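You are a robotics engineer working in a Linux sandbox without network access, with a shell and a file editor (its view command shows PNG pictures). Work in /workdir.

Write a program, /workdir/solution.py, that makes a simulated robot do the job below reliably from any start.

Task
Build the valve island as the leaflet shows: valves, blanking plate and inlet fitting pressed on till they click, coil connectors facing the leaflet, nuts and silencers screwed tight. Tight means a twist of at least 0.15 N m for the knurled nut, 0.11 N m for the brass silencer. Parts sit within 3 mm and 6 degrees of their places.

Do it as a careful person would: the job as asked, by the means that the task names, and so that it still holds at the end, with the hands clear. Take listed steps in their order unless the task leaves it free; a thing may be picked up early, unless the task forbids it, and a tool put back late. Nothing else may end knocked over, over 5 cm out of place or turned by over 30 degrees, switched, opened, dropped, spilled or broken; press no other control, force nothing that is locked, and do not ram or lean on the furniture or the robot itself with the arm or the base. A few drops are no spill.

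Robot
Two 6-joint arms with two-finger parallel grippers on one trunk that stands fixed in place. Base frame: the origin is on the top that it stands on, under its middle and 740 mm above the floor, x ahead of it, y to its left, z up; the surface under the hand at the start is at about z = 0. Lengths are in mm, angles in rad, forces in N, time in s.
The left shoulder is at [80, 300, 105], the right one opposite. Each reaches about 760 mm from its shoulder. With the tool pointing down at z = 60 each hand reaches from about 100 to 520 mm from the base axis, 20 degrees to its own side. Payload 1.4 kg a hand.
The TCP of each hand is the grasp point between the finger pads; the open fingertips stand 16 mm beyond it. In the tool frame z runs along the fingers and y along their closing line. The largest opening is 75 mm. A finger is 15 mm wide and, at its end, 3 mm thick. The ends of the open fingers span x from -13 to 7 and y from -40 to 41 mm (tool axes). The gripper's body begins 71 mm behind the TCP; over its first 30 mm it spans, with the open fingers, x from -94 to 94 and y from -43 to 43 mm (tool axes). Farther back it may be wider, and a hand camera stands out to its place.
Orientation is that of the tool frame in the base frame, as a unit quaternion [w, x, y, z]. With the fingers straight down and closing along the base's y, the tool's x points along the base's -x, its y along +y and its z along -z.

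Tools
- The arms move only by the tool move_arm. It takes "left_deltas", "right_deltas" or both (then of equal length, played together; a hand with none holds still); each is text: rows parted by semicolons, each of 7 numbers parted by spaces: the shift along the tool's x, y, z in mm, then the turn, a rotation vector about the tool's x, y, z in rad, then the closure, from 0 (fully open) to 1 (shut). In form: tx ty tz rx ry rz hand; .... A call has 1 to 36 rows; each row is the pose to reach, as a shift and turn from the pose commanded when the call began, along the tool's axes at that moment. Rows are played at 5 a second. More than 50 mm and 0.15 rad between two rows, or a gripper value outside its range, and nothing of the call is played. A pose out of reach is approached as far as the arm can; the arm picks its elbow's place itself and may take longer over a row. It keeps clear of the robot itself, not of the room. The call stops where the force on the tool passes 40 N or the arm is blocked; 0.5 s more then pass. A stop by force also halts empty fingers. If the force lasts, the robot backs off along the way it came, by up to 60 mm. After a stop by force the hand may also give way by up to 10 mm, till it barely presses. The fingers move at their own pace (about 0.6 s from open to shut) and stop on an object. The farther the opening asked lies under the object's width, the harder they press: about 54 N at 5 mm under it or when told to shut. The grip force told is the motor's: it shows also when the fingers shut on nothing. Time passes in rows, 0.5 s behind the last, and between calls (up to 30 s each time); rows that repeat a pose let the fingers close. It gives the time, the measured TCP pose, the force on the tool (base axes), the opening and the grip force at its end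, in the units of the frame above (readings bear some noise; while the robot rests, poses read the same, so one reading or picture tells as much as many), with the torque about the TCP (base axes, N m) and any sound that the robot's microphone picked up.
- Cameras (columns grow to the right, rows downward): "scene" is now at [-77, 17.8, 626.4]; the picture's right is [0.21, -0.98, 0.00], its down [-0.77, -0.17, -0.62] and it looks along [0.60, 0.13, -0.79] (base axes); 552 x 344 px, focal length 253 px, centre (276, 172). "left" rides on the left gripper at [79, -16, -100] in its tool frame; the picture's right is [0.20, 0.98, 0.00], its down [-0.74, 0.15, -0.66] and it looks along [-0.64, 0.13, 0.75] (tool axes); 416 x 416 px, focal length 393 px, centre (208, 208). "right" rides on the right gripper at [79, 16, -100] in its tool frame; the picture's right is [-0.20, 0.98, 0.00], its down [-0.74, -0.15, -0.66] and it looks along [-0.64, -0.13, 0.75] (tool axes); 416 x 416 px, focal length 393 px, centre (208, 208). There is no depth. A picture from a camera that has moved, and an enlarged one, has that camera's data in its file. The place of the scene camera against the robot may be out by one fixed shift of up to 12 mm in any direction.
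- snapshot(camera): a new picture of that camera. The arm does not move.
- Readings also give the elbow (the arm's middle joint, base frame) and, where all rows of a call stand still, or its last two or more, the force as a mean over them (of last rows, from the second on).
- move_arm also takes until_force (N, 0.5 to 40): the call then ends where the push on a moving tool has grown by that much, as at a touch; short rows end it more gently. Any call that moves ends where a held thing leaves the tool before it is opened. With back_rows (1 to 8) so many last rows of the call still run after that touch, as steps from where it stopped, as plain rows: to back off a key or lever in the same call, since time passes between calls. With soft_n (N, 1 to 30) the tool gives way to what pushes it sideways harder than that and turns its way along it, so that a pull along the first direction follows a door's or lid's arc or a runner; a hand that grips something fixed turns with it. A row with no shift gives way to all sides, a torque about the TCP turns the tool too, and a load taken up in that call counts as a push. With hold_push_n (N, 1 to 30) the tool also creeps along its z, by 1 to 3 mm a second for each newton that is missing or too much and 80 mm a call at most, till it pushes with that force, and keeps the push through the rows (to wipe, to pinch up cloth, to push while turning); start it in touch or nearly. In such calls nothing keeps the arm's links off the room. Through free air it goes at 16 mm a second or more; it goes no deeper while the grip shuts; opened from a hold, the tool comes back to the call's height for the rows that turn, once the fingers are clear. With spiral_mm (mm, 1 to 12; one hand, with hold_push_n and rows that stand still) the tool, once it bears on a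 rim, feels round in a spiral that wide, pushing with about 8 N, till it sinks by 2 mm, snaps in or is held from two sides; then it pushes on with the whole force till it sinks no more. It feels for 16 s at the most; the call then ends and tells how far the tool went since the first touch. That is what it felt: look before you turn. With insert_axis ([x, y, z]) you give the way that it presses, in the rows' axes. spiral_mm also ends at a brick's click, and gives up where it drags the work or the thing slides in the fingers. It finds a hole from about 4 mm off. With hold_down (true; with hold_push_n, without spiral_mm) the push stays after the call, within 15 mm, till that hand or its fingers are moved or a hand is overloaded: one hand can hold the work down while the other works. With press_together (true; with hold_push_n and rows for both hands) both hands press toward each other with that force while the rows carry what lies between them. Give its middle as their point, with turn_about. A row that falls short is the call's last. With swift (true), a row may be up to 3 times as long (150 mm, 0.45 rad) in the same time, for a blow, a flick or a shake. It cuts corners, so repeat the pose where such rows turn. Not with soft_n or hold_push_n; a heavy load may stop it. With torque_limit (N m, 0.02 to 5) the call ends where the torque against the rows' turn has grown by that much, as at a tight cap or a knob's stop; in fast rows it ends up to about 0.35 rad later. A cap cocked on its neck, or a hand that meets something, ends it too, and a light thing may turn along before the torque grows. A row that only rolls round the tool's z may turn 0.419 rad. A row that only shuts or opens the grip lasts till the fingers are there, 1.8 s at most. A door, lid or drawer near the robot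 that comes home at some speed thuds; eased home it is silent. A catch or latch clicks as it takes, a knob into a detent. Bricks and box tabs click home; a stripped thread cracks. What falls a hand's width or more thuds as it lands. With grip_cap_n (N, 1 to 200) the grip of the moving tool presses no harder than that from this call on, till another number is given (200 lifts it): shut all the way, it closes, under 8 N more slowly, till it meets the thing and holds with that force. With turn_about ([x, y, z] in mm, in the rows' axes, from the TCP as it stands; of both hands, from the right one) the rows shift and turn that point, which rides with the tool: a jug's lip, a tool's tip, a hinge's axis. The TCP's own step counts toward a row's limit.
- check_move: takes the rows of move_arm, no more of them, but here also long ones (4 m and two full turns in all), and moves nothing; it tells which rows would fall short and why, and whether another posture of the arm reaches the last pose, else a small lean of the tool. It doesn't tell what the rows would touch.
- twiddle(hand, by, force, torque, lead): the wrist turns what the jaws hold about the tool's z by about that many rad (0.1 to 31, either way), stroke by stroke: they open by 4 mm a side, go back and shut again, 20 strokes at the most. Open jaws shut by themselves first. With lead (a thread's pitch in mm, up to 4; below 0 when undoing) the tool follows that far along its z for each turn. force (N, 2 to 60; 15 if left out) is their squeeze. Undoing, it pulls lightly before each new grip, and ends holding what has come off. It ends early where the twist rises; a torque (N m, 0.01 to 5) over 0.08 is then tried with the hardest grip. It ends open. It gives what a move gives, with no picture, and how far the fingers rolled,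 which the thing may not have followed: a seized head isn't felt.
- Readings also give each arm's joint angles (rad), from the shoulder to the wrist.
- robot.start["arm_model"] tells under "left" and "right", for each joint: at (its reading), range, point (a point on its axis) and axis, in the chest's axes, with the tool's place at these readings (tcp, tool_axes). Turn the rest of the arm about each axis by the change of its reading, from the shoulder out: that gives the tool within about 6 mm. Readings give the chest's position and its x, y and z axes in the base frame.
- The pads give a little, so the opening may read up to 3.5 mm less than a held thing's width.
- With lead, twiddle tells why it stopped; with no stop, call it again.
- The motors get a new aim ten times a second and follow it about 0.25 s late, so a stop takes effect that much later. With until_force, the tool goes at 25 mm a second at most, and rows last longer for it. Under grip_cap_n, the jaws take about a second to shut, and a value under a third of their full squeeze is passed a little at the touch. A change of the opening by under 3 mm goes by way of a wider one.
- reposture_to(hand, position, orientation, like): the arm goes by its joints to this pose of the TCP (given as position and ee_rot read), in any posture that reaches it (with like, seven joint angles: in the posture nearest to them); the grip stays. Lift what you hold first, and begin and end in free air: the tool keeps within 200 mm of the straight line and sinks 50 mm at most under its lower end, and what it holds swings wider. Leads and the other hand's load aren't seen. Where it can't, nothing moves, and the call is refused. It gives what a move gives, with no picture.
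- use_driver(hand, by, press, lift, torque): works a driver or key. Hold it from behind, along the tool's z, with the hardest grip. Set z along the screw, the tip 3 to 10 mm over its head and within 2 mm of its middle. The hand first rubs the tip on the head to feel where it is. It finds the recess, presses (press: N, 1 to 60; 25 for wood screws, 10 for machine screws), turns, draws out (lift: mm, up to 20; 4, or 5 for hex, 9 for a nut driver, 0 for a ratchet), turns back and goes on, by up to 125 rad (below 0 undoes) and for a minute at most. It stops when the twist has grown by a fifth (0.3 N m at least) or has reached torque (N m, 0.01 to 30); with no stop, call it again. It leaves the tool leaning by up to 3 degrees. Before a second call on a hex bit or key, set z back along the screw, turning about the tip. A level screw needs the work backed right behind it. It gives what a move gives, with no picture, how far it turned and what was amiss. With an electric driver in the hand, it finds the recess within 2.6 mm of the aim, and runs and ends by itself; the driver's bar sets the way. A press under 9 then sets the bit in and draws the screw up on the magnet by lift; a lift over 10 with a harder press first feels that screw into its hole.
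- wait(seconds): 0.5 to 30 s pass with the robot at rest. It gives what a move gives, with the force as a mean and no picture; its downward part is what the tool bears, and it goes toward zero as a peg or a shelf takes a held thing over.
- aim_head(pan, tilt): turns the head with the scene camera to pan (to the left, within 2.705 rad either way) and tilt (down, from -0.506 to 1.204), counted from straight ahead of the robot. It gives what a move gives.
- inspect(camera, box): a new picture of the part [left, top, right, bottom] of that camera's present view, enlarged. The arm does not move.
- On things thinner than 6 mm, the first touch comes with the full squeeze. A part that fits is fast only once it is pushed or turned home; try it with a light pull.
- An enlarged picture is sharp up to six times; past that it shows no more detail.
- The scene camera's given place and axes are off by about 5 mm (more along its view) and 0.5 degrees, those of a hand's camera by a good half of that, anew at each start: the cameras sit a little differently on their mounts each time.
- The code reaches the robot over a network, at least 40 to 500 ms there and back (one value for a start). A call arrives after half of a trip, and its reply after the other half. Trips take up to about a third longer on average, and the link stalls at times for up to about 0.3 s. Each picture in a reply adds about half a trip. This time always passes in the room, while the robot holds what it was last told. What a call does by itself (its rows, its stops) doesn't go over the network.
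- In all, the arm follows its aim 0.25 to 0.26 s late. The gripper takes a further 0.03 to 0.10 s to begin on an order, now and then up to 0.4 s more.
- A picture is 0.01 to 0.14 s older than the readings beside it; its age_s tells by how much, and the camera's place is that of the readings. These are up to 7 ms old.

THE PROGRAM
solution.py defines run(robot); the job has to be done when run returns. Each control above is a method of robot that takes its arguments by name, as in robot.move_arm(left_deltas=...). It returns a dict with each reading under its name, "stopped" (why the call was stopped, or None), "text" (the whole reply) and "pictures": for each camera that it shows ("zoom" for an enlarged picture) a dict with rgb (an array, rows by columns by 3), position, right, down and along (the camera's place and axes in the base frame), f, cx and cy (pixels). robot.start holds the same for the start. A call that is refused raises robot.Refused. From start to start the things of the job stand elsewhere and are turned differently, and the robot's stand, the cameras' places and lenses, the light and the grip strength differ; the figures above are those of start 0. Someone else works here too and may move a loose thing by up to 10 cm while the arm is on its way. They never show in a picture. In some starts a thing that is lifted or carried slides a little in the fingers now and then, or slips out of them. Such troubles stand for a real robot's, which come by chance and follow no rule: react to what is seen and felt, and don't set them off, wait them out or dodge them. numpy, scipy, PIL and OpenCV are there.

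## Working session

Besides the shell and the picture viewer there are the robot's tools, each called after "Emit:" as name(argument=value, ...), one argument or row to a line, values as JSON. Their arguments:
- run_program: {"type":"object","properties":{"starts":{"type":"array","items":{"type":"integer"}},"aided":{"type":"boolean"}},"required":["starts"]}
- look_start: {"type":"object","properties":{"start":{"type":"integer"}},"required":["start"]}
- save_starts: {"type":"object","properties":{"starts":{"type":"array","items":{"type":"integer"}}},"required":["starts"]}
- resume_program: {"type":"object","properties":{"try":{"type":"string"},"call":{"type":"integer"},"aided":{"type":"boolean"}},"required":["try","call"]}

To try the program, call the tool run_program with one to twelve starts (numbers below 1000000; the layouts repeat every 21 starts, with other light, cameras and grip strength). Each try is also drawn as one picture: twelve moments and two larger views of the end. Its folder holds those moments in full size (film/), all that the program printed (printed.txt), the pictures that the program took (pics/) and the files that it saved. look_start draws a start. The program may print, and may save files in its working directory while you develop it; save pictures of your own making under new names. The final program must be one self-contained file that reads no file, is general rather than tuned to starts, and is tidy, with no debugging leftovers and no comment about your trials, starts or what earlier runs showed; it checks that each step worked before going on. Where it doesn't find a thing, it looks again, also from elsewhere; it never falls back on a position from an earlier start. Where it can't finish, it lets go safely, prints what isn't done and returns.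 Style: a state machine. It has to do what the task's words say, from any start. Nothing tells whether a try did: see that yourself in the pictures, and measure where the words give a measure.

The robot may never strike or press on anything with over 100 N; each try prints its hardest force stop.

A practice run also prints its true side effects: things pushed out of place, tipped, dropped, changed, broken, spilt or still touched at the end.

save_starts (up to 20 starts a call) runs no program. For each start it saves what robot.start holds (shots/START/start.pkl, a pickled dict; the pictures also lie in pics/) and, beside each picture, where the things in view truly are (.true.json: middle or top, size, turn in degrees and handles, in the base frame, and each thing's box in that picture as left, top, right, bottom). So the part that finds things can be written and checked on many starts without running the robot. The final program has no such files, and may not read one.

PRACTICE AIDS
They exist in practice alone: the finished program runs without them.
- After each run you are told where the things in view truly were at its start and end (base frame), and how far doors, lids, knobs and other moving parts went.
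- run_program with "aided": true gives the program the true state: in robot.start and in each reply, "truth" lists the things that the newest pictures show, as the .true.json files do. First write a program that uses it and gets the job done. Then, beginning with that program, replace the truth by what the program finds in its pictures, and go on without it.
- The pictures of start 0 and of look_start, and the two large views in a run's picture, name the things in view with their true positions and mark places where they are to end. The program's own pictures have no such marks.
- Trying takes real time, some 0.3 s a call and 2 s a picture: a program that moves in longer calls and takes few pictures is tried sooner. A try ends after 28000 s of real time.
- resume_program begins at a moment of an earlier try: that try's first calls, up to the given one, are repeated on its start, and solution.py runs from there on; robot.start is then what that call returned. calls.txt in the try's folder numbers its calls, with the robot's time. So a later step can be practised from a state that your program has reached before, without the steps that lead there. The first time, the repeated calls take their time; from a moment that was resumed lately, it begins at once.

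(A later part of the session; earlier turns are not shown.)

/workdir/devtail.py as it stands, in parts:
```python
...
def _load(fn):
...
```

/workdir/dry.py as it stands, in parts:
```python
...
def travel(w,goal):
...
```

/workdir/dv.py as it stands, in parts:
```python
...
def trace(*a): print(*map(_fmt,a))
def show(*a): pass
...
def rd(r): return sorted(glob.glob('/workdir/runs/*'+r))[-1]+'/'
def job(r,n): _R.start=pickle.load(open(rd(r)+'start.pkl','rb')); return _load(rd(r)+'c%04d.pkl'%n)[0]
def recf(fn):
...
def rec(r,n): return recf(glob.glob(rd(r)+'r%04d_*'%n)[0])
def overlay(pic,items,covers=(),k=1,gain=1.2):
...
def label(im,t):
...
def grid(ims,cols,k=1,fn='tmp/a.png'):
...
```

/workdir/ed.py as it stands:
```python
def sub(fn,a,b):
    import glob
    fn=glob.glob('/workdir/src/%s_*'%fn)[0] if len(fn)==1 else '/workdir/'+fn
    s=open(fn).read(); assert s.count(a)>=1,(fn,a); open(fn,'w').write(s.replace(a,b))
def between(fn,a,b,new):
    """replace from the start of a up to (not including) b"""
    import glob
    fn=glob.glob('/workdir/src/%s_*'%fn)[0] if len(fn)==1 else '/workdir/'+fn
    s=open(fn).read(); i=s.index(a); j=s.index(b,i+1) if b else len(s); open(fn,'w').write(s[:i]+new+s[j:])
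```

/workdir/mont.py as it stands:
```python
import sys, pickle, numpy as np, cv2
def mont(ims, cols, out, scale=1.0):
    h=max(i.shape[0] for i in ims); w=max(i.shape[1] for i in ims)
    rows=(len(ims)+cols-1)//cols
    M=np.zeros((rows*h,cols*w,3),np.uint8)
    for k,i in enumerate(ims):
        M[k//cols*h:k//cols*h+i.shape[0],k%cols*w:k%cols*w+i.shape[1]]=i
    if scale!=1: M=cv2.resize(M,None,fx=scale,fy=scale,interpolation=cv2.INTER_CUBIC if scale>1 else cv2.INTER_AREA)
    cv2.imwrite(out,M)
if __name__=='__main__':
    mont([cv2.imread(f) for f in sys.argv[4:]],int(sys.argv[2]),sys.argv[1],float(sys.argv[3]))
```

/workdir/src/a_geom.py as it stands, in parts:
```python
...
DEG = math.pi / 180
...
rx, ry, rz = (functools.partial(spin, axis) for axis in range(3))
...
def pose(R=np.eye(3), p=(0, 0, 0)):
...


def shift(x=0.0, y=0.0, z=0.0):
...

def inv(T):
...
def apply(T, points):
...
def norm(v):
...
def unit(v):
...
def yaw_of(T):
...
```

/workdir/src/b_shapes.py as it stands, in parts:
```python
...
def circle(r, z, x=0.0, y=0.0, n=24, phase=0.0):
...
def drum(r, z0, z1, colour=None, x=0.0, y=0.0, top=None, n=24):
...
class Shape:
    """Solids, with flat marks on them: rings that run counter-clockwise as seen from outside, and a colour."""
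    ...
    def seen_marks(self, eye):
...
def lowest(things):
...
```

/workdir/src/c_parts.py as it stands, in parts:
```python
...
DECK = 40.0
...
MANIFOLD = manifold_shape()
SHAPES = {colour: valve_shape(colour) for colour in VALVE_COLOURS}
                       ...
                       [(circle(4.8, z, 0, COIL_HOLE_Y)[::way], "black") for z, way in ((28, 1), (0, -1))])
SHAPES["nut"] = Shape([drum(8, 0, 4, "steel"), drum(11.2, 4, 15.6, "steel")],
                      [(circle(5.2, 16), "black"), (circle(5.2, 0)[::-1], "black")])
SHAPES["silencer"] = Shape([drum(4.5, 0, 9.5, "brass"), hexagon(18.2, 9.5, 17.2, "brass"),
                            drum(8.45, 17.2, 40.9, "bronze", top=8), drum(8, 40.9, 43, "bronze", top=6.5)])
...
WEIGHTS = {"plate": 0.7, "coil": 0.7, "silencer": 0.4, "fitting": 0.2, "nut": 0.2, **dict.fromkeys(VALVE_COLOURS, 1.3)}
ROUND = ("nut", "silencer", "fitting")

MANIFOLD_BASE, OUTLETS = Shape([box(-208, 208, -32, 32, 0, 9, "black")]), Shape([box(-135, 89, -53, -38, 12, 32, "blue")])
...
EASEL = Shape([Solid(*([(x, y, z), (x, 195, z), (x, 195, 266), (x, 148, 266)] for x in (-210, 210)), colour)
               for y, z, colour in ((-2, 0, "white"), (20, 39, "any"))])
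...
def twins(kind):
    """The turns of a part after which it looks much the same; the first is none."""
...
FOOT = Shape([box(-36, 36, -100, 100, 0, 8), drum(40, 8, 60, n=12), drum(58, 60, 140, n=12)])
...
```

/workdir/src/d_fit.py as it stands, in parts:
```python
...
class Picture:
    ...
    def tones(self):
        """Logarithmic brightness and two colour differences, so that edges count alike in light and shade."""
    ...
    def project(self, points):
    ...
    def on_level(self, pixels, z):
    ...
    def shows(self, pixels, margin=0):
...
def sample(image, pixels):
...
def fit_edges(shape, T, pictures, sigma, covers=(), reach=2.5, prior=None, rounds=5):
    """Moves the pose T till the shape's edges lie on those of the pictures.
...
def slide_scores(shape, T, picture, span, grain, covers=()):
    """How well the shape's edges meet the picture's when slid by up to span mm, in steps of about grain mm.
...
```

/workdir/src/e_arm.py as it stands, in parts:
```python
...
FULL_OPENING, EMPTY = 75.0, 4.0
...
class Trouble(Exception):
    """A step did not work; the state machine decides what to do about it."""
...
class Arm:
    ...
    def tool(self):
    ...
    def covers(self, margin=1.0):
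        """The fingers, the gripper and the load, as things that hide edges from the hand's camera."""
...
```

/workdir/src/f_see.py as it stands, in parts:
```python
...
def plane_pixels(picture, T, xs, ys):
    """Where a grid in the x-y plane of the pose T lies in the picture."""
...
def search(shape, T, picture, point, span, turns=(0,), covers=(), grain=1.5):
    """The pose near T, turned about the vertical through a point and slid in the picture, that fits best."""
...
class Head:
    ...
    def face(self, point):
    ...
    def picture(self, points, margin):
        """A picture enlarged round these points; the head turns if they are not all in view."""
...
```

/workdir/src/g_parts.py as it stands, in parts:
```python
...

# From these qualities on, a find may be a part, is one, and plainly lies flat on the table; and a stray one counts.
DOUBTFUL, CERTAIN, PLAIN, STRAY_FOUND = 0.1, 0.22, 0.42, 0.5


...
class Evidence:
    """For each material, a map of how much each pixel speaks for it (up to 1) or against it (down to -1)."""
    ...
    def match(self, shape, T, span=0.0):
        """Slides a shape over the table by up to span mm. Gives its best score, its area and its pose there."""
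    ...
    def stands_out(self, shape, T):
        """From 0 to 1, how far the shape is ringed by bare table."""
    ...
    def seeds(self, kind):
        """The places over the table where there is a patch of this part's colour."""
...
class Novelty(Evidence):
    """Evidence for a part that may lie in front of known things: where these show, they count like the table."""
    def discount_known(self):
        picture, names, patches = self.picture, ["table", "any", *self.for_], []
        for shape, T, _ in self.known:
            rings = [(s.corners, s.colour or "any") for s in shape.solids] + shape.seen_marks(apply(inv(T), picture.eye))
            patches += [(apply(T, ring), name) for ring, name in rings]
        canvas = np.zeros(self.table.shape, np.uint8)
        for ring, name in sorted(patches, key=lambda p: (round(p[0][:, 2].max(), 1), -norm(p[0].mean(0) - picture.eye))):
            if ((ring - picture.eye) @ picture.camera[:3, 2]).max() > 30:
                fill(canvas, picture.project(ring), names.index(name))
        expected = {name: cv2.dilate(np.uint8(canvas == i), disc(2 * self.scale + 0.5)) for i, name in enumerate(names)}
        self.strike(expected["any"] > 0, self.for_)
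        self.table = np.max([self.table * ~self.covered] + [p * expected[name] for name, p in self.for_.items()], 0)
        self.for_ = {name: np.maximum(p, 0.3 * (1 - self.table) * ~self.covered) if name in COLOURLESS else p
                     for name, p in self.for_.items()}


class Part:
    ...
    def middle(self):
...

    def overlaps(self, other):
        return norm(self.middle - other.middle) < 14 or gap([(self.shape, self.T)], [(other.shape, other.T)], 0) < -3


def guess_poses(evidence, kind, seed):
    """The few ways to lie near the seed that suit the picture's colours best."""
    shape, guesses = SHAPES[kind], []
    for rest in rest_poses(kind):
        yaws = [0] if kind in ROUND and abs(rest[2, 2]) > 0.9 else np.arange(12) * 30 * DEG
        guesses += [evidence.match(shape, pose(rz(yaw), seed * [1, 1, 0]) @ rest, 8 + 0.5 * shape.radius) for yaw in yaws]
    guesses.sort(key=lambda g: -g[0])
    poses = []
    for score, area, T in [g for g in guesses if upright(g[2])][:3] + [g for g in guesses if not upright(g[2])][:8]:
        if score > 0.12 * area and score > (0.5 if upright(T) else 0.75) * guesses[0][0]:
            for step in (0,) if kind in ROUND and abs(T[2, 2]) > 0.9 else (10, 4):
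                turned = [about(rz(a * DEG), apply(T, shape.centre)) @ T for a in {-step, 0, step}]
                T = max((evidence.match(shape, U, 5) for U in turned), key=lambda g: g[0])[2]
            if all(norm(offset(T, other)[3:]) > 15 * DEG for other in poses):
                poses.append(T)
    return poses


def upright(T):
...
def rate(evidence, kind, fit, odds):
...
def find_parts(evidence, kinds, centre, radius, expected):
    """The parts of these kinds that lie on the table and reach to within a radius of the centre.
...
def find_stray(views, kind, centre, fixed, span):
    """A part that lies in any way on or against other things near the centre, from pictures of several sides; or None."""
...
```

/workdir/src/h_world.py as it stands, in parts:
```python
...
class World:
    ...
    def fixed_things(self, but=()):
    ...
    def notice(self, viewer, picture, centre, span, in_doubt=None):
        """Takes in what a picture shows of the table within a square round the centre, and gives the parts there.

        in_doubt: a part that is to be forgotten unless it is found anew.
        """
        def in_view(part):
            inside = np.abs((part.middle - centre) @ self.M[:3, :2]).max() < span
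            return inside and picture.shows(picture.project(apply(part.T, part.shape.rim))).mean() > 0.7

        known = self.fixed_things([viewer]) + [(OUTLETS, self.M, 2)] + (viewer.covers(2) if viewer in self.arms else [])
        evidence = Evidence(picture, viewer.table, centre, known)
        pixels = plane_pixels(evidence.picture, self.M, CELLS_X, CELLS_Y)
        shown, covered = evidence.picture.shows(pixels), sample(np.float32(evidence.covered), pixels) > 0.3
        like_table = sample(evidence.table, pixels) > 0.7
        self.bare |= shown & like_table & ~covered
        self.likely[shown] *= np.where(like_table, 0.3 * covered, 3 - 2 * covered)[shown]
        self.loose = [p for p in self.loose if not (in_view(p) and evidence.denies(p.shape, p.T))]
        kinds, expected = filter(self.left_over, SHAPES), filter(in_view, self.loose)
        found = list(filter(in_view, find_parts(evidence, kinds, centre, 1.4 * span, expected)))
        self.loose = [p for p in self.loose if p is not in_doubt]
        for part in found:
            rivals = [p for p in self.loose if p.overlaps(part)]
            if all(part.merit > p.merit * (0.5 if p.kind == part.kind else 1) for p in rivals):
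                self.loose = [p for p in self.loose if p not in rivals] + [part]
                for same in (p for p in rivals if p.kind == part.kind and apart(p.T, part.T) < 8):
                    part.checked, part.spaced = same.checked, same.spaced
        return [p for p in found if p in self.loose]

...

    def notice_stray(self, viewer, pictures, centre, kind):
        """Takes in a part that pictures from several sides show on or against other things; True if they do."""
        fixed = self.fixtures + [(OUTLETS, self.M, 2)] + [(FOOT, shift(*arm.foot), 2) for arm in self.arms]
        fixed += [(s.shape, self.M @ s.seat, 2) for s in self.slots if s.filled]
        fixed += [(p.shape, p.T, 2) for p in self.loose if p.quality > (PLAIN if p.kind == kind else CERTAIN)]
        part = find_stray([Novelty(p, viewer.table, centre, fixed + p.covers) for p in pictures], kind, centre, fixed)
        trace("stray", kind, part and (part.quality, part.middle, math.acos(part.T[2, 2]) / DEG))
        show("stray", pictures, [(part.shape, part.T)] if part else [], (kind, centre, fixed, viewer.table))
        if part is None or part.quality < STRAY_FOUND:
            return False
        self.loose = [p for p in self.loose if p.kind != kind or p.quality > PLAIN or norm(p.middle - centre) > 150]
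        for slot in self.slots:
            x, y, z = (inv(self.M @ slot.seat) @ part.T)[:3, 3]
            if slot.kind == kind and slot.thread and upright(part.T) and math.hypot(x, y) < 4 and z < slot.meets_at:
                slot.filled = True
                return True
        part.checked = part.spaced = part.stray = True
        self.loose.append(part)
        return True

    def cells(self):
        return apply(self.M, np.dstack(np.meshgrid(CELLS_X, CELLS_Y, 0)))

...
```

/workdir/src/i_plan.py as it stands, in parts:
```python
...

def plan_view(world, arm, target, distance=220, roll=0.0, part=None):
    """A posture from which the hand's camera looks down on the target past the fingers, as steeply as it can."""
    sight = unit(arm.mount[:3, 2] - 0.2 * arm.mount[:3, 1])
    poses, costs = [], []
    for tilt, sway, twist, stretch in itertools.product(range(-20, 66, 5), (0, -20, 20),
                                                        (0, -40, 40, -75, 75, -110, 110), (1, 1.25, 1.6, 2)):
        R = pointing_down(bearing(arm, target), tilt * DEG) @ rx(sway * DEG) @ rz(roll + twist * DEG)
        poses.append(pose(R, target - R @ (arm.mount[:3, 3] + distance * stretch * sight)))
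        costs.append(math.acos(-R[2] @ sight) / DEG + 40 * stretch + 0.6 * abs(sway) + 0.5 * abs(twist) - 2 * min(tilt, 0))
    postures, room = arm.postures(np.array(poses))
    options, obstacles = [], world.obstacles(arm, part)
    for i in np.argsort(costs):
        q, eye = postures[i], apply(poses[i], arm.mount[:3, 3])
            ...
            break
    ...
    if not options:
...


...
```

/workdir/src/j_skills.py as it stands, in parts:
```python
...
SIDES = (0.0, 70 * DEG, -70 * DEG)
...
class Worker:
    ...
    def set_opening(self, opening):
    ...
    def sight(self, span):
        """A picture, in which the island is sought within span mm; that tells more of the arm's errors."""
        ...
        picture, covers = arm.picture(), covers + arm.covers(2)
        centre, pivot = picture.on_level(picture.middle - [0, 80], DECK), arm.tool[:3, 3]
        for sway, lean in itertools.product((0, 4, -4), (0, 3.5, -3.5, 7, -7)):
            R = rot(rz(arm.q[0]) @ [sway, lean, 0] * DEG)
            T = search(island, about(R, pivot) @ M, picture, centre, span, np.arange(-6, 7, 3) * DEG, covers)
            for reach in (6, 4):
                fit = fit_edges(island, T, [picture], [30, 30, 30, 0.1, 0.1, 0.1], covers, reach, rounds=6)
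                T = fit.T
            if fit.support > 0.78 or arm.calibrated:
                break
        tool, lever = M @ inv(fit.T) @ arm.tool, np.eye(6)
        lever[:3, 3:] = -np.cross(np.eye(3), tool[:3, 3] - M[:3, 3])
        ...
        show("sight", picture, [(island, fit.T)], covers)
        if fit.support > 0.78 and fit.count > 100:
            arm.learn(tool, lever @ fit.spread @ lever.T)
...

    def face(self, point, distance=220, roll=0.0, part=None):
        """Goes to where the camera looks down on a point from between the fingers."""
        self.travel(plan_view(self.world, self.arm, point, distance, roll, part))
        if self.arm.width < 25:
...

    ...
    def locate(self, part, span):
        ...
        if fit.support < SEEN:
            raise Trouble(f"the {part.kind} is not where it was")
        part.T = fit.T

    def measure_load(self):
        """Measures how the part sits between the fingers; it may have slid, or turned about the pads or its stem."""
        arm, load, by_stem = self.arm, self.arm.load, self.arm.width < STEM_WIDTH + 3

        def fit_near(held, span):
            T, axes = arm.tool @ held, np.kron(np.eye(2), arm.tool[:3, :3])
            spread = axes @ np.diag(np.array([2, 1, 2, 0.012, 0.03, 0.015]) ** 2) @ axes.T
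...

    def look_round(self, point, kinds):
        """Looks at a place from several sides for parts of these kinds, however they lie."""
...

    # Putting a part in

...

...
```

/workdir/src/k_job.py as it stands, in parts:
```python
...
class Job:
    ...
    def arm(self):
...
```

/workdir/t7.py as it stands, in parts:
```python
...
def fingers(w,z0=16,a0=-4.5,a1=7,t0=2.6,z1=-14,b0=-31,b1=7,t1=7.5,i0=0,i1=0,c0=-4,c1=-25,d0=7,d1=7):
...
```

```bash
cd /workdir && cat > tmp/e.py <<'E'
from ed import *
sub('c','''SHAPES["nut"] = Shape([drum(8, 0, 4, "steel"), drum(11.2, 4, 15.6, "steel")],
                      [(circle(5.2, 16), "black"), (circle(5.2, 0)[::-1], "black")])
''','''COLLAR = Shape([drum(8, 0, 4, "steel")], [(circle(5.2, 0)[::-1], "black")])
SHAPES["nut"] = Shape(COLLAR.solids + [drum(11.2, 4, 15.6, "steel")], COLLAR.marks + [(circle(5.2, 16), "black")])
''')
sub('g','''    def overlaps(self, other):''','''    def flip(self):
        """Takes a coil or a nut to lie the other way up on the same spot."""
        T = self.T @ twins(self.kind)[1]
        self.T = shift(z=lowest([(self.shape, self.T)]) - lowest([(self.shape, T)])) @ T

    def overlaps(self, other):''')
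sub('g','''def guess_poses(evidence''','''def telltale(kind, T, picture, covers):
    """How plainly a close-up shows what tells a part's way up: a nut's collar, or the lettering high on a coil's back."""
    if kind == "nut":
        return slide_scores(COLLAR, T, picture, 0.1, 0.3, [*covers, (SHAPES[kind], T, -0.5)])[0].max()
    back = T @ pose(rx(math.pi / 2), (0, -22, 17.8))
    line = sample(picture.tones[..., 0], plane_pixels(picture, back, np.arange(-7, 7, 0.4), np.arange(-1.2, 1.3, 0.4)))
    return np.median(np.abs(np.diff(line)).max(0)) * (unit(apply(inv(back), picture.eye))[2] > 0.3)


def guess_poses(evidence''')
sub('g','''            rings = [(s.corners, s.colour or "any") for s in shape.solids] + shape.seen_marks(apply(inv(T), picture.eye))
            patches += [(apply(T, ring), name) for ring, name in rings]
''','''            rings = [(s.corners, s.colour) for s in shape.solids] + shape.seen_marks(apply(inv(T), picture.eye))
            patches += [(apply(T, ring), name if name and shape not in (EASEL, OUTLETS) else "any") for ring, name in rings]
''')
sub('g','''# From these qualities on, a find may be a part, is one, and plainly lies flat on the table; and a stray one counts.
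DOUBTFUL, CERTAIN, PLAIN, STRAY_FOUND = 0.1, 0.22, 0.42, 0.5
''','''# From these qualities on, a find may be a part, is one, and plainly lies flat on the table.
DOUBTFUL, CERTAIN, PLAIN = 0.1, 0.22, 0.42

# From these qualities on, a find on or against other things is worth a closer look, and is a part.
STRAY_LIKELY, STRAY_FOUND = 0.3, 0.55
''')
between('h','    def notice_stray(','    def cells(','''    def seek_stray(self, viewer, pictures, kind, centre, span):
        """What looks most like such a part, on or against other things, in pictures from several sides; or None."""
        fixed = self.fixtures + [(OUTLETS, self.M, 2)] + [(FOOT, shift(*arm.foot), 2) for arm in self.arms]
        fixed += [(s.shape, self.M @ s.seat, 2) for s in self.slots if s.filled]
        fixed += [(p.shape, p.T, 2) for p in self.loose if p.quality > (PLAIN if p.kind == kind else CERTAIN)]
        part = find_stray([Novelty(p, viewer.table, centre, fixed + p.covers) for p in pictures], kind, centre, fixed, span)
        trace("stray", kind, span, part and (part.quality, part.middle, math.acos(part.T[2, 2]) / DEG))
        show("stray", pictures, [(part.shape, part.T)] if part else [], (kind, centre, fixed, viewer.table, span))
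        return part

    def take_in_stray(self, part):
        """A silencer or a nut may have fallen right onto its thread; any other part counts as loose."""
        self.loose = [p for p in self.loose if p.kind != part.kind or p.quality > PLAIN or norm(p.middle - part.middle) > 150]
        for slot in self.slots:
            x, y, z = (inv(self.M @ slot.seat) @ part.T)[:3, 3]
            if slot.kind == part.kind and slot.thread and upright(part.T) and math.hypot(x, y) < 4 and z < slot.meets_at:
                slot.filled = True
                return
        part.checked = part.spaced = part.stray = True
        self.loose.append(part)

''')
sub('h','''        kinds, expected = filter(self.left_over, SHAPES), filter(in_view, self.loose)
        found = list(filter(in_view, find_parts(evidence, kinds, centre, 1.4 * span, expected)))
''','''        kinds, expected = filter(self.left_over, SHAPES), list(filter(in_view, self.loose))
        found = list(filter(in_view, find_parts(evidence, kinds, centre, 1.4 * span, expected)))
        for part, former in itertools.product(found, expected):
            if part.kind == former.kind in self.astray & set(REVERSIBLE) and part.overlaps(former):
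                if part.T[:3, 2] @ former.T[:3, 2] < -0.7:
                    part.flip()
''')
sub('c','''ROUND = ("nut", "silencer", "fitting")
''','''ROUND, REVERSIBLE = ("nut", "silencer", "fitting"), ("nut", "coil")
''')
sub('j','''            raise Trouble(f"the {part.kind} is not where it was")
        part.T = fit.T
''','''            raise Trouble(f"the {part.kind} is not where it was")
        part.T = fit.T
        if part.kind in REVERSIBLE:
            this_way, other_way = (telltale(part.kind, fit.T @ twin, picture, covers) for twin in twins(part.kind))
            trace("way up", this_way, other_way)
            if other_way > 0.2 + 0.25 * this_way:
                part.flip()
                raise Trouble(f"the {part.kind} lies the other way up")
''')
between('j','    def look_round(','    # Putting a part in','''    def from_all_sides(self, point, margin=None):
        """Pictures of a point from several sides, enlarged to a margin round it if one is given."""
        pictures = []
        for roll in SIDES:
            self.face(point, 240, roll, unlike=[picture.eye for picture in pictures])
            whole = self.sight(15)
            pictures.append(self.arm.picture(point, margin) if margin else whole)
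            pictures[-1].camera, pictures[-1].covers = whole.camera, whole.covers
        return pictures

    def look_round(self, point, kinds):
        """Looks round a place, first widely and then closely, for parts of these kinds, however they lie."""
        self.set_opening(FULL_OPENING)
        world, pictures, found = self.world, self.from_all_sides(point), []
        for kind in kinds:
            part = world.seek_stray(self.arm, pictures, kind, point, 130)
            if part and part.quality > STRAY_LIKELY:
                close_ups = self.from_all_sides(part.middle, part.shape.radius + 22)
                part = world.seek_stray(self.arm, close_ups, kind, part.middle, 25)
            if part and part.quality > STRAY_FOUND:
                world.take_in_stray(part)
                found.append(part)
        return found

''')
sub('j','''    def face(self, point, distance=220, roll=0.0, part=None):
        """Goes to where the camera looks down on a point from between the fingers."""
        self.travel(plan_view(self.world, self.arm, point, distance, roll, part))''','''    def face(self, point, distance=220, roll=0.0, part=None, unlike=()):
        """Goes to where the camera looks down on a point from between the fingers."""
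        self.travel(plan_view(self.world, self.arm, point, distance, roll, part, unlike))''')
sub('i','''def plan_view(world, arm, target, distance=220, roll=0.0, part=None):
    """A posture from which the hand's camera looks down on the target past the fingers, as steeply as it can."""
''','''def plan_view(world, arm, target, distance=220, roll=0.0, part=None, unlike=()):
    """A posture from which the hand's camera looks down on the target past the fingers, as steeply as it can.

    unlike: the places of the camera in earlier views, from which this one is to differ.
    """
''')
sub('i','''0.5 * abs(twist) - 2 * min(tilt, 0))
''','''0.5 * abs(twist) - 2 * min(tilt, 0)
                     + 200 * sum(max(0.45 - norm(R @ sight - unit(target - eye)), 0) for eye in unlike))
''')
sub('j','''        centre, pivot = picture.on_level(picture.middle - [0, 80], DECK), arm.tool[:3, 3]
''','''        centre, pivot, fits = picture.on_level(picture.middle - [0, 80], DECK), arm.tool[:3, 3], []
''')
sub('j','''            for reach in (6, 4):
                fit = fit_edges(island, T, [picture], [30, 30, 30, 0.1, 0.1, 0.1], covers, reach, rounds=6)
                T = fit.T
            if fit.support > 0.78 or arm.calibrated:
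                break
''','''            T = fit_edges(island, T, [picture], [30, 30, 30, 0.1, 0.1, 0.1], covers, 6, rounds=6).T
            fits.append(fit_edges(island, T, [picture], [30, 30, 30, 0.1, 0.1, 0.1], covers, 4, rounds=6))
            if fits[-1].support > 0.78 or arm.calibrated:
                break
        fit = max(fits, key=lambda f: f.support)
''')
sub('j','''        if fit.support > 0.78 and fit.count > 100:''','''        if fit.support > (0.6 if self.world.astray else 0.78) and fit.count > 100:''')
E
./py tmp/e.py; sed -n '/^class Shape/,/def rim/p' src/b_shapes.py | head -16; for s in 106 86 111; do echo "== $s"; grep -n "^peer\|TROUBLE\|GIVEN" runs/040_start$s/log.txt | head -16 | cut -c1-110; done; cat > tmp/w.py <<'E'
exec(open("dv.py").read())
for s in (1,2,6,16):
    d=pickle.load(open('shots/%d/start.pkl'%s,'rb')); ts={}
    for f in glob.glob('shots/%d/pics/*.true.json'%s):
        j=json.load(open(f))
        for t in (j if isinstance(j,list) else j['things']): ts[t['name']+str(t.get('centre'))]=t
    print(s,[(t['name'][:9],*[round(v) for v in t['centre'][:2]]) for t in ts.values() if re.search('nut|plate|manif',t['name'])])
E
./py tmp/w.py
```

```text
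class Shape:
    """Solids, with flat marks on them: rings that run counter-clockwise as seen from outside, and a colour."""

    def __init__(self, solids, marks=()):
        self.solids, self.marks = list(solids), list(marks)
        self.corners = np.vstack([s.corners for s in self.solids])
        self.low, self.high = self.corners.min(0), self.corners.max(0)
        self.centre = (self.low + self.high) / 2
        self.radius = norm(self.corners - self.centre).max()
        self.mark_normals = [np.cross(r[1] - r[0], r[2] - r[1]) for r, _ in self.marks]
        self.stack_axis = np.ptp([s.centre for s in self.solids], axis=0).argmax()

    def rim(self):
== 106
52:peer (nut) [87.9 306.9 0.0] [70.0 -290.0 0.0]
58:peer (nut) [511.1 120.7 0.0] [-100.0 140.0 0.0]
63:peer (nut) [326.9 65.2 40.0] [70.0 50.0 40.0]
68:peer (nut) [765.3 62.7 0.0] [-240.0 360.0 0.0]
73:peer (nut) [98.4 -329.5 0.0] [510.0 170.0 0.0]
78:peer (nut) [137.9 398.6 0.0] [-30.0 -320.0 0.0]
83:peer (nut) [447.8 184.7 40.0] [-100.0 50.0 40.0]
88:peer (nut) [702.8 254.0 0.0] [-330.0 180.0 0.0]
93:peer (nut) [59.0 208.1 0.0] [160.0 -240.0 0.0]
98:peer (nut) [753.6 487.0 0.0] [-530.0 50.0 0.0]
321:TROUBLE the yellow has slipped out
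372:peer (yellow) [305.9 100.6 40.0] [60.0 10.0 40.0]
390:peer (yellow) [398.4 192.0 40.0] [-70.0 10.0 40.0]
407:GIVEN UP yellow valve
518:TROUBLE the coil has slipped out
579:peer (coil) [348.5 128.7 40.0] [10.0 20.0 40.0]
== 86
53:peer (nut) [94.1 -308.4 0.0] [-60.0 -290.0 0.0]
59:peer (nut) [552.4 -156.2 0.0] [160.0 140.0 0.0]
64:peer (nut) [382.4 -115.1 40.0] [10.0 50.0 40.0]
69:peer (nut) [469.0 -326.6 0.0] [220.0 -40.0 0.0]
74:peer (nut) [374.2 19.2 0.0] [-90.0 140.0 0.0]
79:peer (nut) [89.0 299.7 0.0] [-490.0 140.0 0.0]
84:peer (nut) [72.1 -216.7 0.0] [-140.0 -240.0 0.0]
89:peer (nut) [151.4 -407.0 0.0] [50.0 -320.0 0.0]
94:peer (nut) [785.0 -62.3 0.0] [260.0 370.0 0.0]
100:peer (nut) [453.7 -185.3 40.0] [110.0 50.0 40.0]
252:TROUBLE the blue has slipped out
422:TROUBLE the coil has slipped out
610:TROUBLE the coil has slipped out
761:TROUBLE the nut has slipped out
908:GIVEN UP nut on the coil on the blue valve
1016:peer (nut) [603.7 -374.9 0.0] [350.0 20.0 0.0]
== 111
46:peer (blue green yellow plate nut) [121.2 360.9 0.0] [-60.0 -170.0 0.0]
52:peer (blue green yellow plate nut) [181.5 470.7 0.0] [-170.0 -110.0 0.0]
57:peer (blue green yellow plate nut) [312.0 660.3 0.0] [-360.0 20.0 0.0]
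62:peer (nut) [80.9 261.0 0.0] [40.0 -210.0 0.0]
67:peer (nut) [431.2 390.0 0.0] [-90.0 140.0 0.0]
72:peer (nut) [340.7 190.2 40.0] [110.0 50.0 40.0]
77:peer (nut) [651.9 629.4 0.0] [-330.0 360.0 0.0]
82:peer (nut) [79.3 -289.0 0.0] [590.0 -210.0 0.0]
87:peer (nut) [332.4 790.3 0.0] [-490.0 40.0 0.0]
92:peer (nut) [222.1 710.6 0.0] [-410.0 -70.0 0.0]
250:TROUBLE the yellow has slipped out
292:peer (nut) [111.1 340.9 0.0] [-40.0 -180.0 0.0]
298:peer (nut) [340.9 270.2 40.0] [30.0 50.0 40.0]
303:peer (nut) [70.8 231.0 0.0] [70.0 -220.0 0.0]
308:peer (nut) [351.4 430.2 40.0] [-130.0 60.0 40.0]
313:peer (nut) [292.1 680.4 0.0] [-380.0 -0.0 0.0]
1 [('knurled n', 175, -89), ('knurled n', 366, 266), ('knurled n', 245, -172), ('blanking ', 563, 289)]
2 [('knurled n', 274, -280), ('knurled n', 556, -502), ('blanking ', 179, 193)]
6 [('knurled n', 484, -42), ('knurled n', 415, -29), ('knurled n', 199, 262), ('blanking ', 416, 717)]
16 [('knurled n', 299, 104), ('knurled n', 478, 248), ('knurled n', 401, 191), ('knurled n', -17, 331), ('blanking ', 643, 531)]
```

```bash
cd /workdir && cat > tmp/w.py <<'E'
exec(open("dv.py").read())
for s in (106,86,111):
    ts={}; 
    fs=sorted(glob.glob(rd('040_start%d'%s)+'c*.pkl')); J=job('040_start%d'%s,int(fs[8][-8:-4])); M=J.world.M
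    for f in sorted(glob.glob(rd('040_start%d'%s)+'r*.pkl')):
        for t in _load(f)['truth'] or []:
            if 'nut' in t['name']: ts.setdefault((t['name'],*[round(v/5)*5 for v in t['centre']]),f[-16:])
    print(s,'M',M[:3,3],yaw_of(M)/DEG)
    for k,v in list(ts.items())[:6]: print('  ',k,apply(inv(M),np.array(k[1:],float)).round(),v)
    print('  known',[(p.middle.round(),round(p.quality,2)) for p in J.world.loose if p.kind=='nut'])
E
./py tmp/w.py
```

```text
106 M [341.55 149.92  -0.  ] -135.3234604408436
   ('knurled nut', 175, -90, 10) [287.  54.  10.] 0041_finger0.pkl
   ('knurled nut', 365, 265, 10) [-98. -65.  10.] 0041_finger0.pkl
   ('knurled nut', 245, -170, 10) [294. 160.  10.] 0041_finger0.pkl
   ('knurled nut', 310, 40, 10) [100.  56.  10.] /r0044_sight.pkl
   ('knurled nut', 310, 40, 30) [100.  56.  30.] 6/r0153_load.pkl
   ('knurled nut', 355, 370, 25) [-164. -147.   25.] 6/r0157_load.pkl
  known [(array([361., 267.,   8.]), np.float64(0.68)), (array([169., -86.,   8.]), np.float64(0.71)), (array([ 238., -169.,    8.]), np.float64(0.81)), (array([303.,  41.,   8.]), np.float64(0.12))]
86 M [ 340.19 -143.76   -0.  ] -44.52756318941429
   ('knurled nut', 330, -60, 10) [-66.  53.  10.] 0047_finger0.pkl
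   ('knurled nut', 275, -280, 10) [  49. -143.   10.] 0047_finger0.pkl
   ('knurled nut', 555, -500, 10) [ 403. -103.   10.] 0047_finger0.pkl
   ('knurled nut', 445, -175, 10) [97. 51. 10.] /r0054_sight.pkl
   ('knurled nut', 275, -280, 35) [  49. -143.   35.] 6/r0584_load.pkl
   ('knurled nut', 300, -65, 100) [-84.  28. 100.] /r0595_sight.pkl
  known [(array([ 548., -492.,    8.]), np.float64(0.6)), (array([325., -59.,   8.]), np.float64(0.12)), (array([ 270., -274.,    8.]), np.float64(0.59)), (array([ 439., -172.,    8.]), np.float64(0.12))]
111 M [290.98 300.39  -0.  ] -90.16336123050078
   ('knurled nut', 485, -40, 10) [340. 195.  10.] 0037_finger0.pkl
   ('knurled nut', 415, -30, 10) [330. 125.  10.] 0037_finger0.pkl
   ('knurled nut', 200, 260, 10) [ 41. -91.  10.] 0037_finger0.pkl
   ('knurled nut', 340, 370, 10) [-70.  49.  10.] /r0044_sight.pkl
   ('knurled nut', 200, 265, 10) [ 36. -91.  10.] 0231_examine.pkl
   ('knurled nut', 200, 265, 35) [ 36. -91.  35.] 1/r0465_load.pkl
  known [(array([418., -28.,   8.]), np.float64(0.71)), (array([487., -41.,   8.]), np.float64(0.74)), (array([599., 999.,   8.]), np.float64(0.12)), (array([200., 262.,   8.]), np.float64(0.68))]
```

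Emit:
look_start(
  start=6,
)

```text
time_s: 0.0
left_position: [395.7, 294.0, 122.2]
left_ee_rot: [-0.01, -0.002, 1.0, -0.005]
left_ft_force: [-1.0, -0.7, 0.4]
left_moment: [0.02, 0.01, -0.01]
left_gripper_width: 75.0
left_grasp_force: 0.1
left_joint angles: [0.01, 0.442, 0.0, 1.299, 1.421, 1.56, 0.014]
left_elbow: [193.0, 298.9, 344.0]
right_position: [399.1, -295.6, 126.2]
right_ee_rot: [-0.011, -0.009, 1.0, 0.006]
right_ft_force: [-1.1, -0.4, 0.2]
right_moment: [0.02, 0.0, 0.03]
right_gripper_width: 75.0
right_grasp_force: 0.1
right_joint angles: [0.009, 0.461, 0.0, 1.255, 1.447, 1.56, -0.009]
right_elbow: [197.0, -299.0, 341.1]
chest position: [0.1, 0.1, 104.9]
chest axes: [[1.0, 0.0, 0.0], [0.0, 1.0, 0.0], [0.0, 0.0, 1.0]]
head pan, tilt: [0.482, 0.965]
pictures: runs/041_start6/pics/000_scene.png, runs/041_start6/pics/000_right.png, runs/041_start6/pics/000_left.png
```

```bash
cd /workdir && cat > tmp/w.py <<'E'
exec(open("dv.py").read())
ims=[]
for s,c,N in ((111,(-70,49,8),10),(86,(97,51,8),4),(106,(100,56,8),4)):
    fs=sorted(glob.glob(rd('040_start%d'%s)+'c*.pkl')); J=job('040_start%d'%s,int(fs[8][-8:-4])); M=J.world.M; c=apply(M,np.array(c,float)); n=0
    for f in sorted(glob.glob(rd('040_start%d'%s)+'r*.pkl')):
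        if not re.search('sight|peer|exam',f): continue
        d=recf(f); p=d['pic']; u=p.project(c)
        if p.shows(u,10) and n<N:
            n+=1; im=overlay(p,[]); cv2.circle(im,tuple(u.astype(int)),36,(0,255,255),1); e=apply(inv(M),p.eye)
            ims.append(label(im,'%d %s eye %s'%(s,f.split('/')[-1][1:-4],e.round())))
grid(ims,6,.62)
E
./py tmp/w.py
```

```text
Traceback (most recent call last):
  File "/workdir/tmp/w.py", line 11, in <module>
    grid(ims,6,.62)
    ~~~~^^^^^^^^^^^
  File "<string>", line 39, in grid
ValueError: all the input array dimensions except for the concatenation axis must match exactly, but along dimension 0, the array at index 0 has size 258 and the array at index 3 has size 213
```

View /workdir/tmp/a.png

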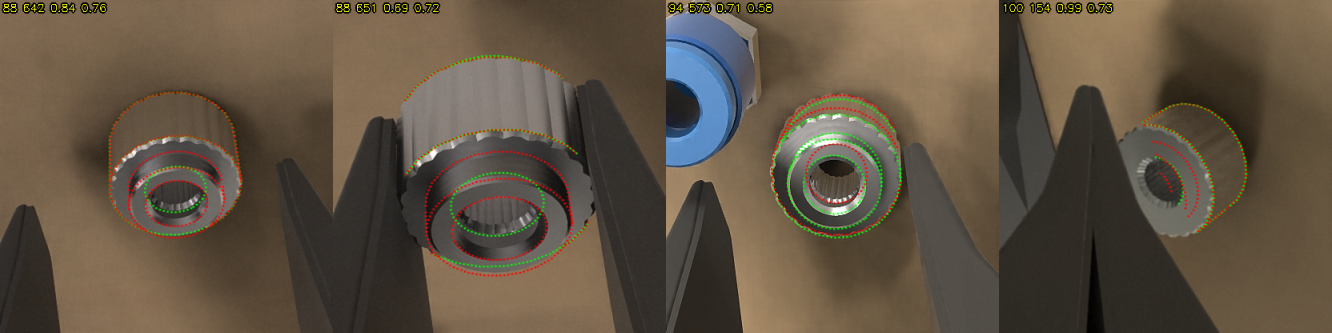

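```bash
cd /workdir && sed -i 's/if p.shows(u,10) and n<N/if p.shows(u,10) and n<N and p.size[0]==416/' tmp/w.py && ./py tmp/w.py
```

```text
(no output)
```

View /workdir/tmp/a.png

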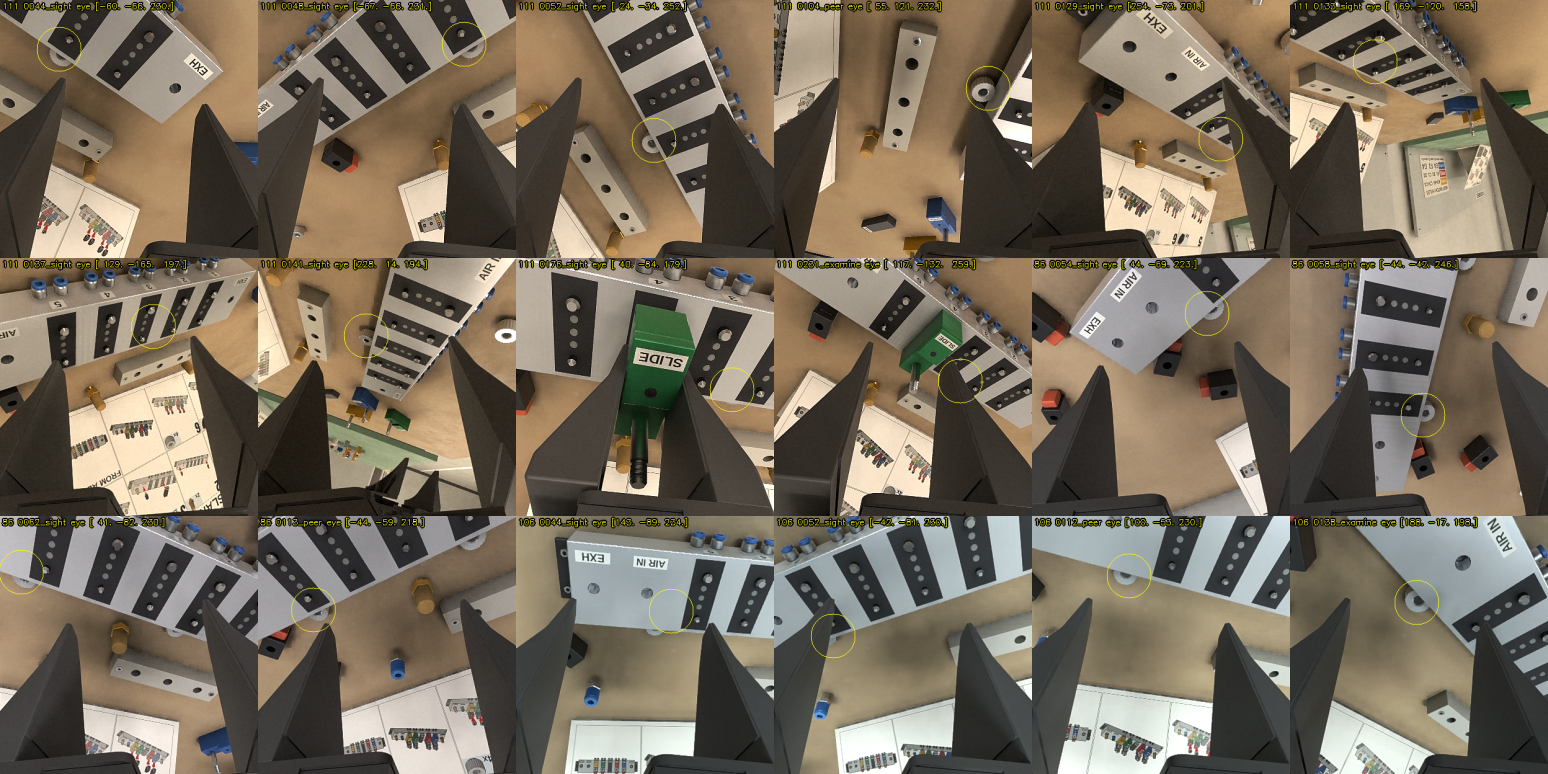

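```bash
cd /workdir && grep -n "== 10[0-9] \|== 9[0-9] " runs/040_start111/log.txt | head; cat > tmp/w.py <<'E'
exec(open("dv.py").read())
ims=[]
for s,n,cen in ((111,104,(-90,140,0)),(106,138,(100,56,8)),(106,112,(70,50,40)),(86,112,(10,50,40))):
    r='040_start%d'%s; cs=[int(f[-8:-4]) for f in sorted(glob.glob(rd(r)+'c*.pkl'))]; J=job(r,min(c for c in cs if c>=n)); W=J.world; M=W.M; d=rec(r,n); p=d['pic']; c=apply(M,np.array(cen,float))
    known = W.fixed_things([J.arm]) + [(OUTLETS, M, 2)] + J.arm.covers(2)
    ev=Evidence(p,J.arm.table,c,known)
    m=ev['steel'].copy(); seeds=ev.seeds('nut')
    print(s,n,'seeds',apply(inv(M),seeds).round().tolist())
    for seed in seeds:
        for T in guess_poses(ev,'nut',seed):
            fit=fit_edges(SHAPES['nut'], T, [ev.full], [3, 3, 0.5, 0.004, 0.004, 0.08], ev.known, reach=3, rounds=4)
            sc,ar,_=ev.match(SHAPES['nut'],fit.T); trace('  ',apply(inv(M),fit.T[:3,3]),T[2,2],'sup',fit.support,fit.count,'col',sc/ar,'ring',ev.stands_out(SHAPES['nut'],fit.T),rate(ev,'nut',fit,1).quality)
    ims+=[overlay(p,[(MANIFOLD,M)]),cv2.resize(np.dstack([(m.clip(0)*255),(-m).clip(0)*120,ev.covered*90.]).astype('u1'),(416,416),interpolation=0)]
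grid(ims,4,.9)
E
./py tmp/w.py
```

```text
51:== 92 t134 PEER  | cpu 40 MB 108
56:== 95 t141 PEER  | cpu 42 MB 108
61:== 98 t146 PEER  | cpu 45 MB 108
66:== 101 t154 PEER  | cpu 46 MB 108
71:== 104 t161 PEER  | cpu 47 MB 108
76:== 107 t168 PEER  | cpu 47 MB 108
111 104 seeds [[0.0, 42.0, 11.0], [-32.0, 146.0, 11.0], [-58.0, 147.0, 11.0], [-68.0, 49.0, 11.0], [-80.0, 50.0, 11.0], [-349.0, 40.0, 11.0]]
   [-40.2 130.6 11.3] 0.00 sup 1.00 9 col 0.15 ring 0.34 0.05
   [-40.2 130.7 11.3] 0.00 sup 1.00 9 col 0.15 ring 0.34 0.05
   [-46.0 146.7 11.3] 0.00 sup 0.67 6 col 0.12 ring 0.29 0.02
   [-71.4 54.3 -0.1] 1.00 sup 0.88 42 col 0.34 ring 0.48 0.21
   [-83.6 45.9 11.2] 0.00 sup 0.42 33 col 0.43 ring 0.40 0.08
   [-67.0 47.7 11.3] 0.00 sup 0.49 45 col 0.42 ring 0.37 0.07
   [-72.1 45.8 11.3] 0.00 sup 0.43 35 col 0.49 ring 0.45 0.10
   [-77.3 60.8 11.2] 0.00 sup 0.59 32 col 0.49 ring 0.32 0.08
   [-76.8 61.7 11.3] 0.00 sup 0.34 44 col 0.43 ring 0.40 0.06
   [-79.7 50.1 15.6] -1.00 sup 0.65 49 col 0.37 ring 0.39 0.10
   [-82.0 57.6 11.3] 0.00 sup 0.54 37 col 0.43 ring 0.39 0.09
   [-71.4 54.2 -0.1] 1.00 sup 0.88 42 col 0.34 ring 0.48 0.21
   [-83.6 45.9 11.2] 0.00 sup 0.42 33 col 0.43 ring 0.40 0.08
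   [-67.0 46.3 11.3] 0.00 sup 0.56 43 col 0.41 ring 0.34 0.07
   [-77.3 61.0 11.2] 0.00 sup 0.53 34 col 0.49 ring 0.32 0.08
   [-70.8 46.4 11.3] 0.00 sup 0.50 36 col 0.48 ring 0.40 0.10
   [-76.7 61.9 11.3] 0.00 sup 0.52 44 col 0.42 ring 0.41 0.10
   [-72.3 60.7 11.3] 0.00 sup 0.54 48 col 0.38 ring 0.35 0.07
   [-79.7 50.1 15.6] -1.00 sup 0.63 49 col 0.36 ring 0.40 0.09
106 138 seeds [[104.0, 60.0, 11.0]]
   [103.9 51.3 -0.0] 1.00 sup 0.84 19 col 0.33 ring 0.51 0.22
   [105.9 60.5 11.3] 0.00 sup 0.41 17 col 0.40 ring 0.53 0.10
   [99.3 59.2 11.2] 0.00 sup 0.65 17 col 0.35 ring 0.51 0.13
   [110.5 45.0 11.3] 0.00 sup 0.80 15 col 0.34 ring 0.52 0.16
   [106.5 43.0 11.3] 0.00 sup 0.82 11 col 0.34 ring 0.51 0.16
   [102.7 44.2 11.2] 0.00 sup 0.62 13 col 0.36 ring 0.55 0.15
   [108.1 60.3 11.2] 0.00 sup 0.61 18 col 0.42 ring 0.54 0.16
   [95.6 54.9 11.2] 0.00 sup 0.58 19 col 0.32 ring 0.52 0.11
106 112 seeds [[104.0, 61.0, 11.0]]
   [103.9 51.0 -0.0] 1.00 sup 1.00 8 col 0.19 ring 0.44 0.12
   [105.5 42.8 11.2] 0.00 sup 0.75 8 col 0.23 ring 0.46 0.09
   [97.3 58.0 11.2] 0.00 sup 0.73 11 col 0.25 ring 0.47 0.09
   [104.1 42.7 11.3] 0.00 sup 0.75 8 col 0.20 ring 0.47 0.08
   [103.4 60.2 11.3] 0.00 sup 0.67 12 col 0.23 ring 0.46 0.08
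   [107.8 59.5 11.3] 0.00 sup 0.64 11 col 0.24 ring 0.46 0.08
   [99.2 44.9 11.2] 0.00 sup 0.57 7 col 0.23 ring 0.47 0.07
   [112.9 56.5 11.3] 0.00 sup 0.55 11 col 0.26 ring 0.47 0.08Traceback (most recent call last):
  File "/workdir/tmp/w.py", line 4, in <module>
    r='040_start%d'%s; cs=[int(f[-8:-4]) for f in sorted(glob.glob(rd(r)+'c*.pkl'))]; J=job(r,min(c for c in cs if c>=n)); W=J.world; M=W.M; d=rec(r,n); p=d['pic']; c=apply(M,np.array(cen,float))
                                                                                                                                               ~~~^^^^^
  File "<string>", line 15, in rec
IndexError: list index out of range
```

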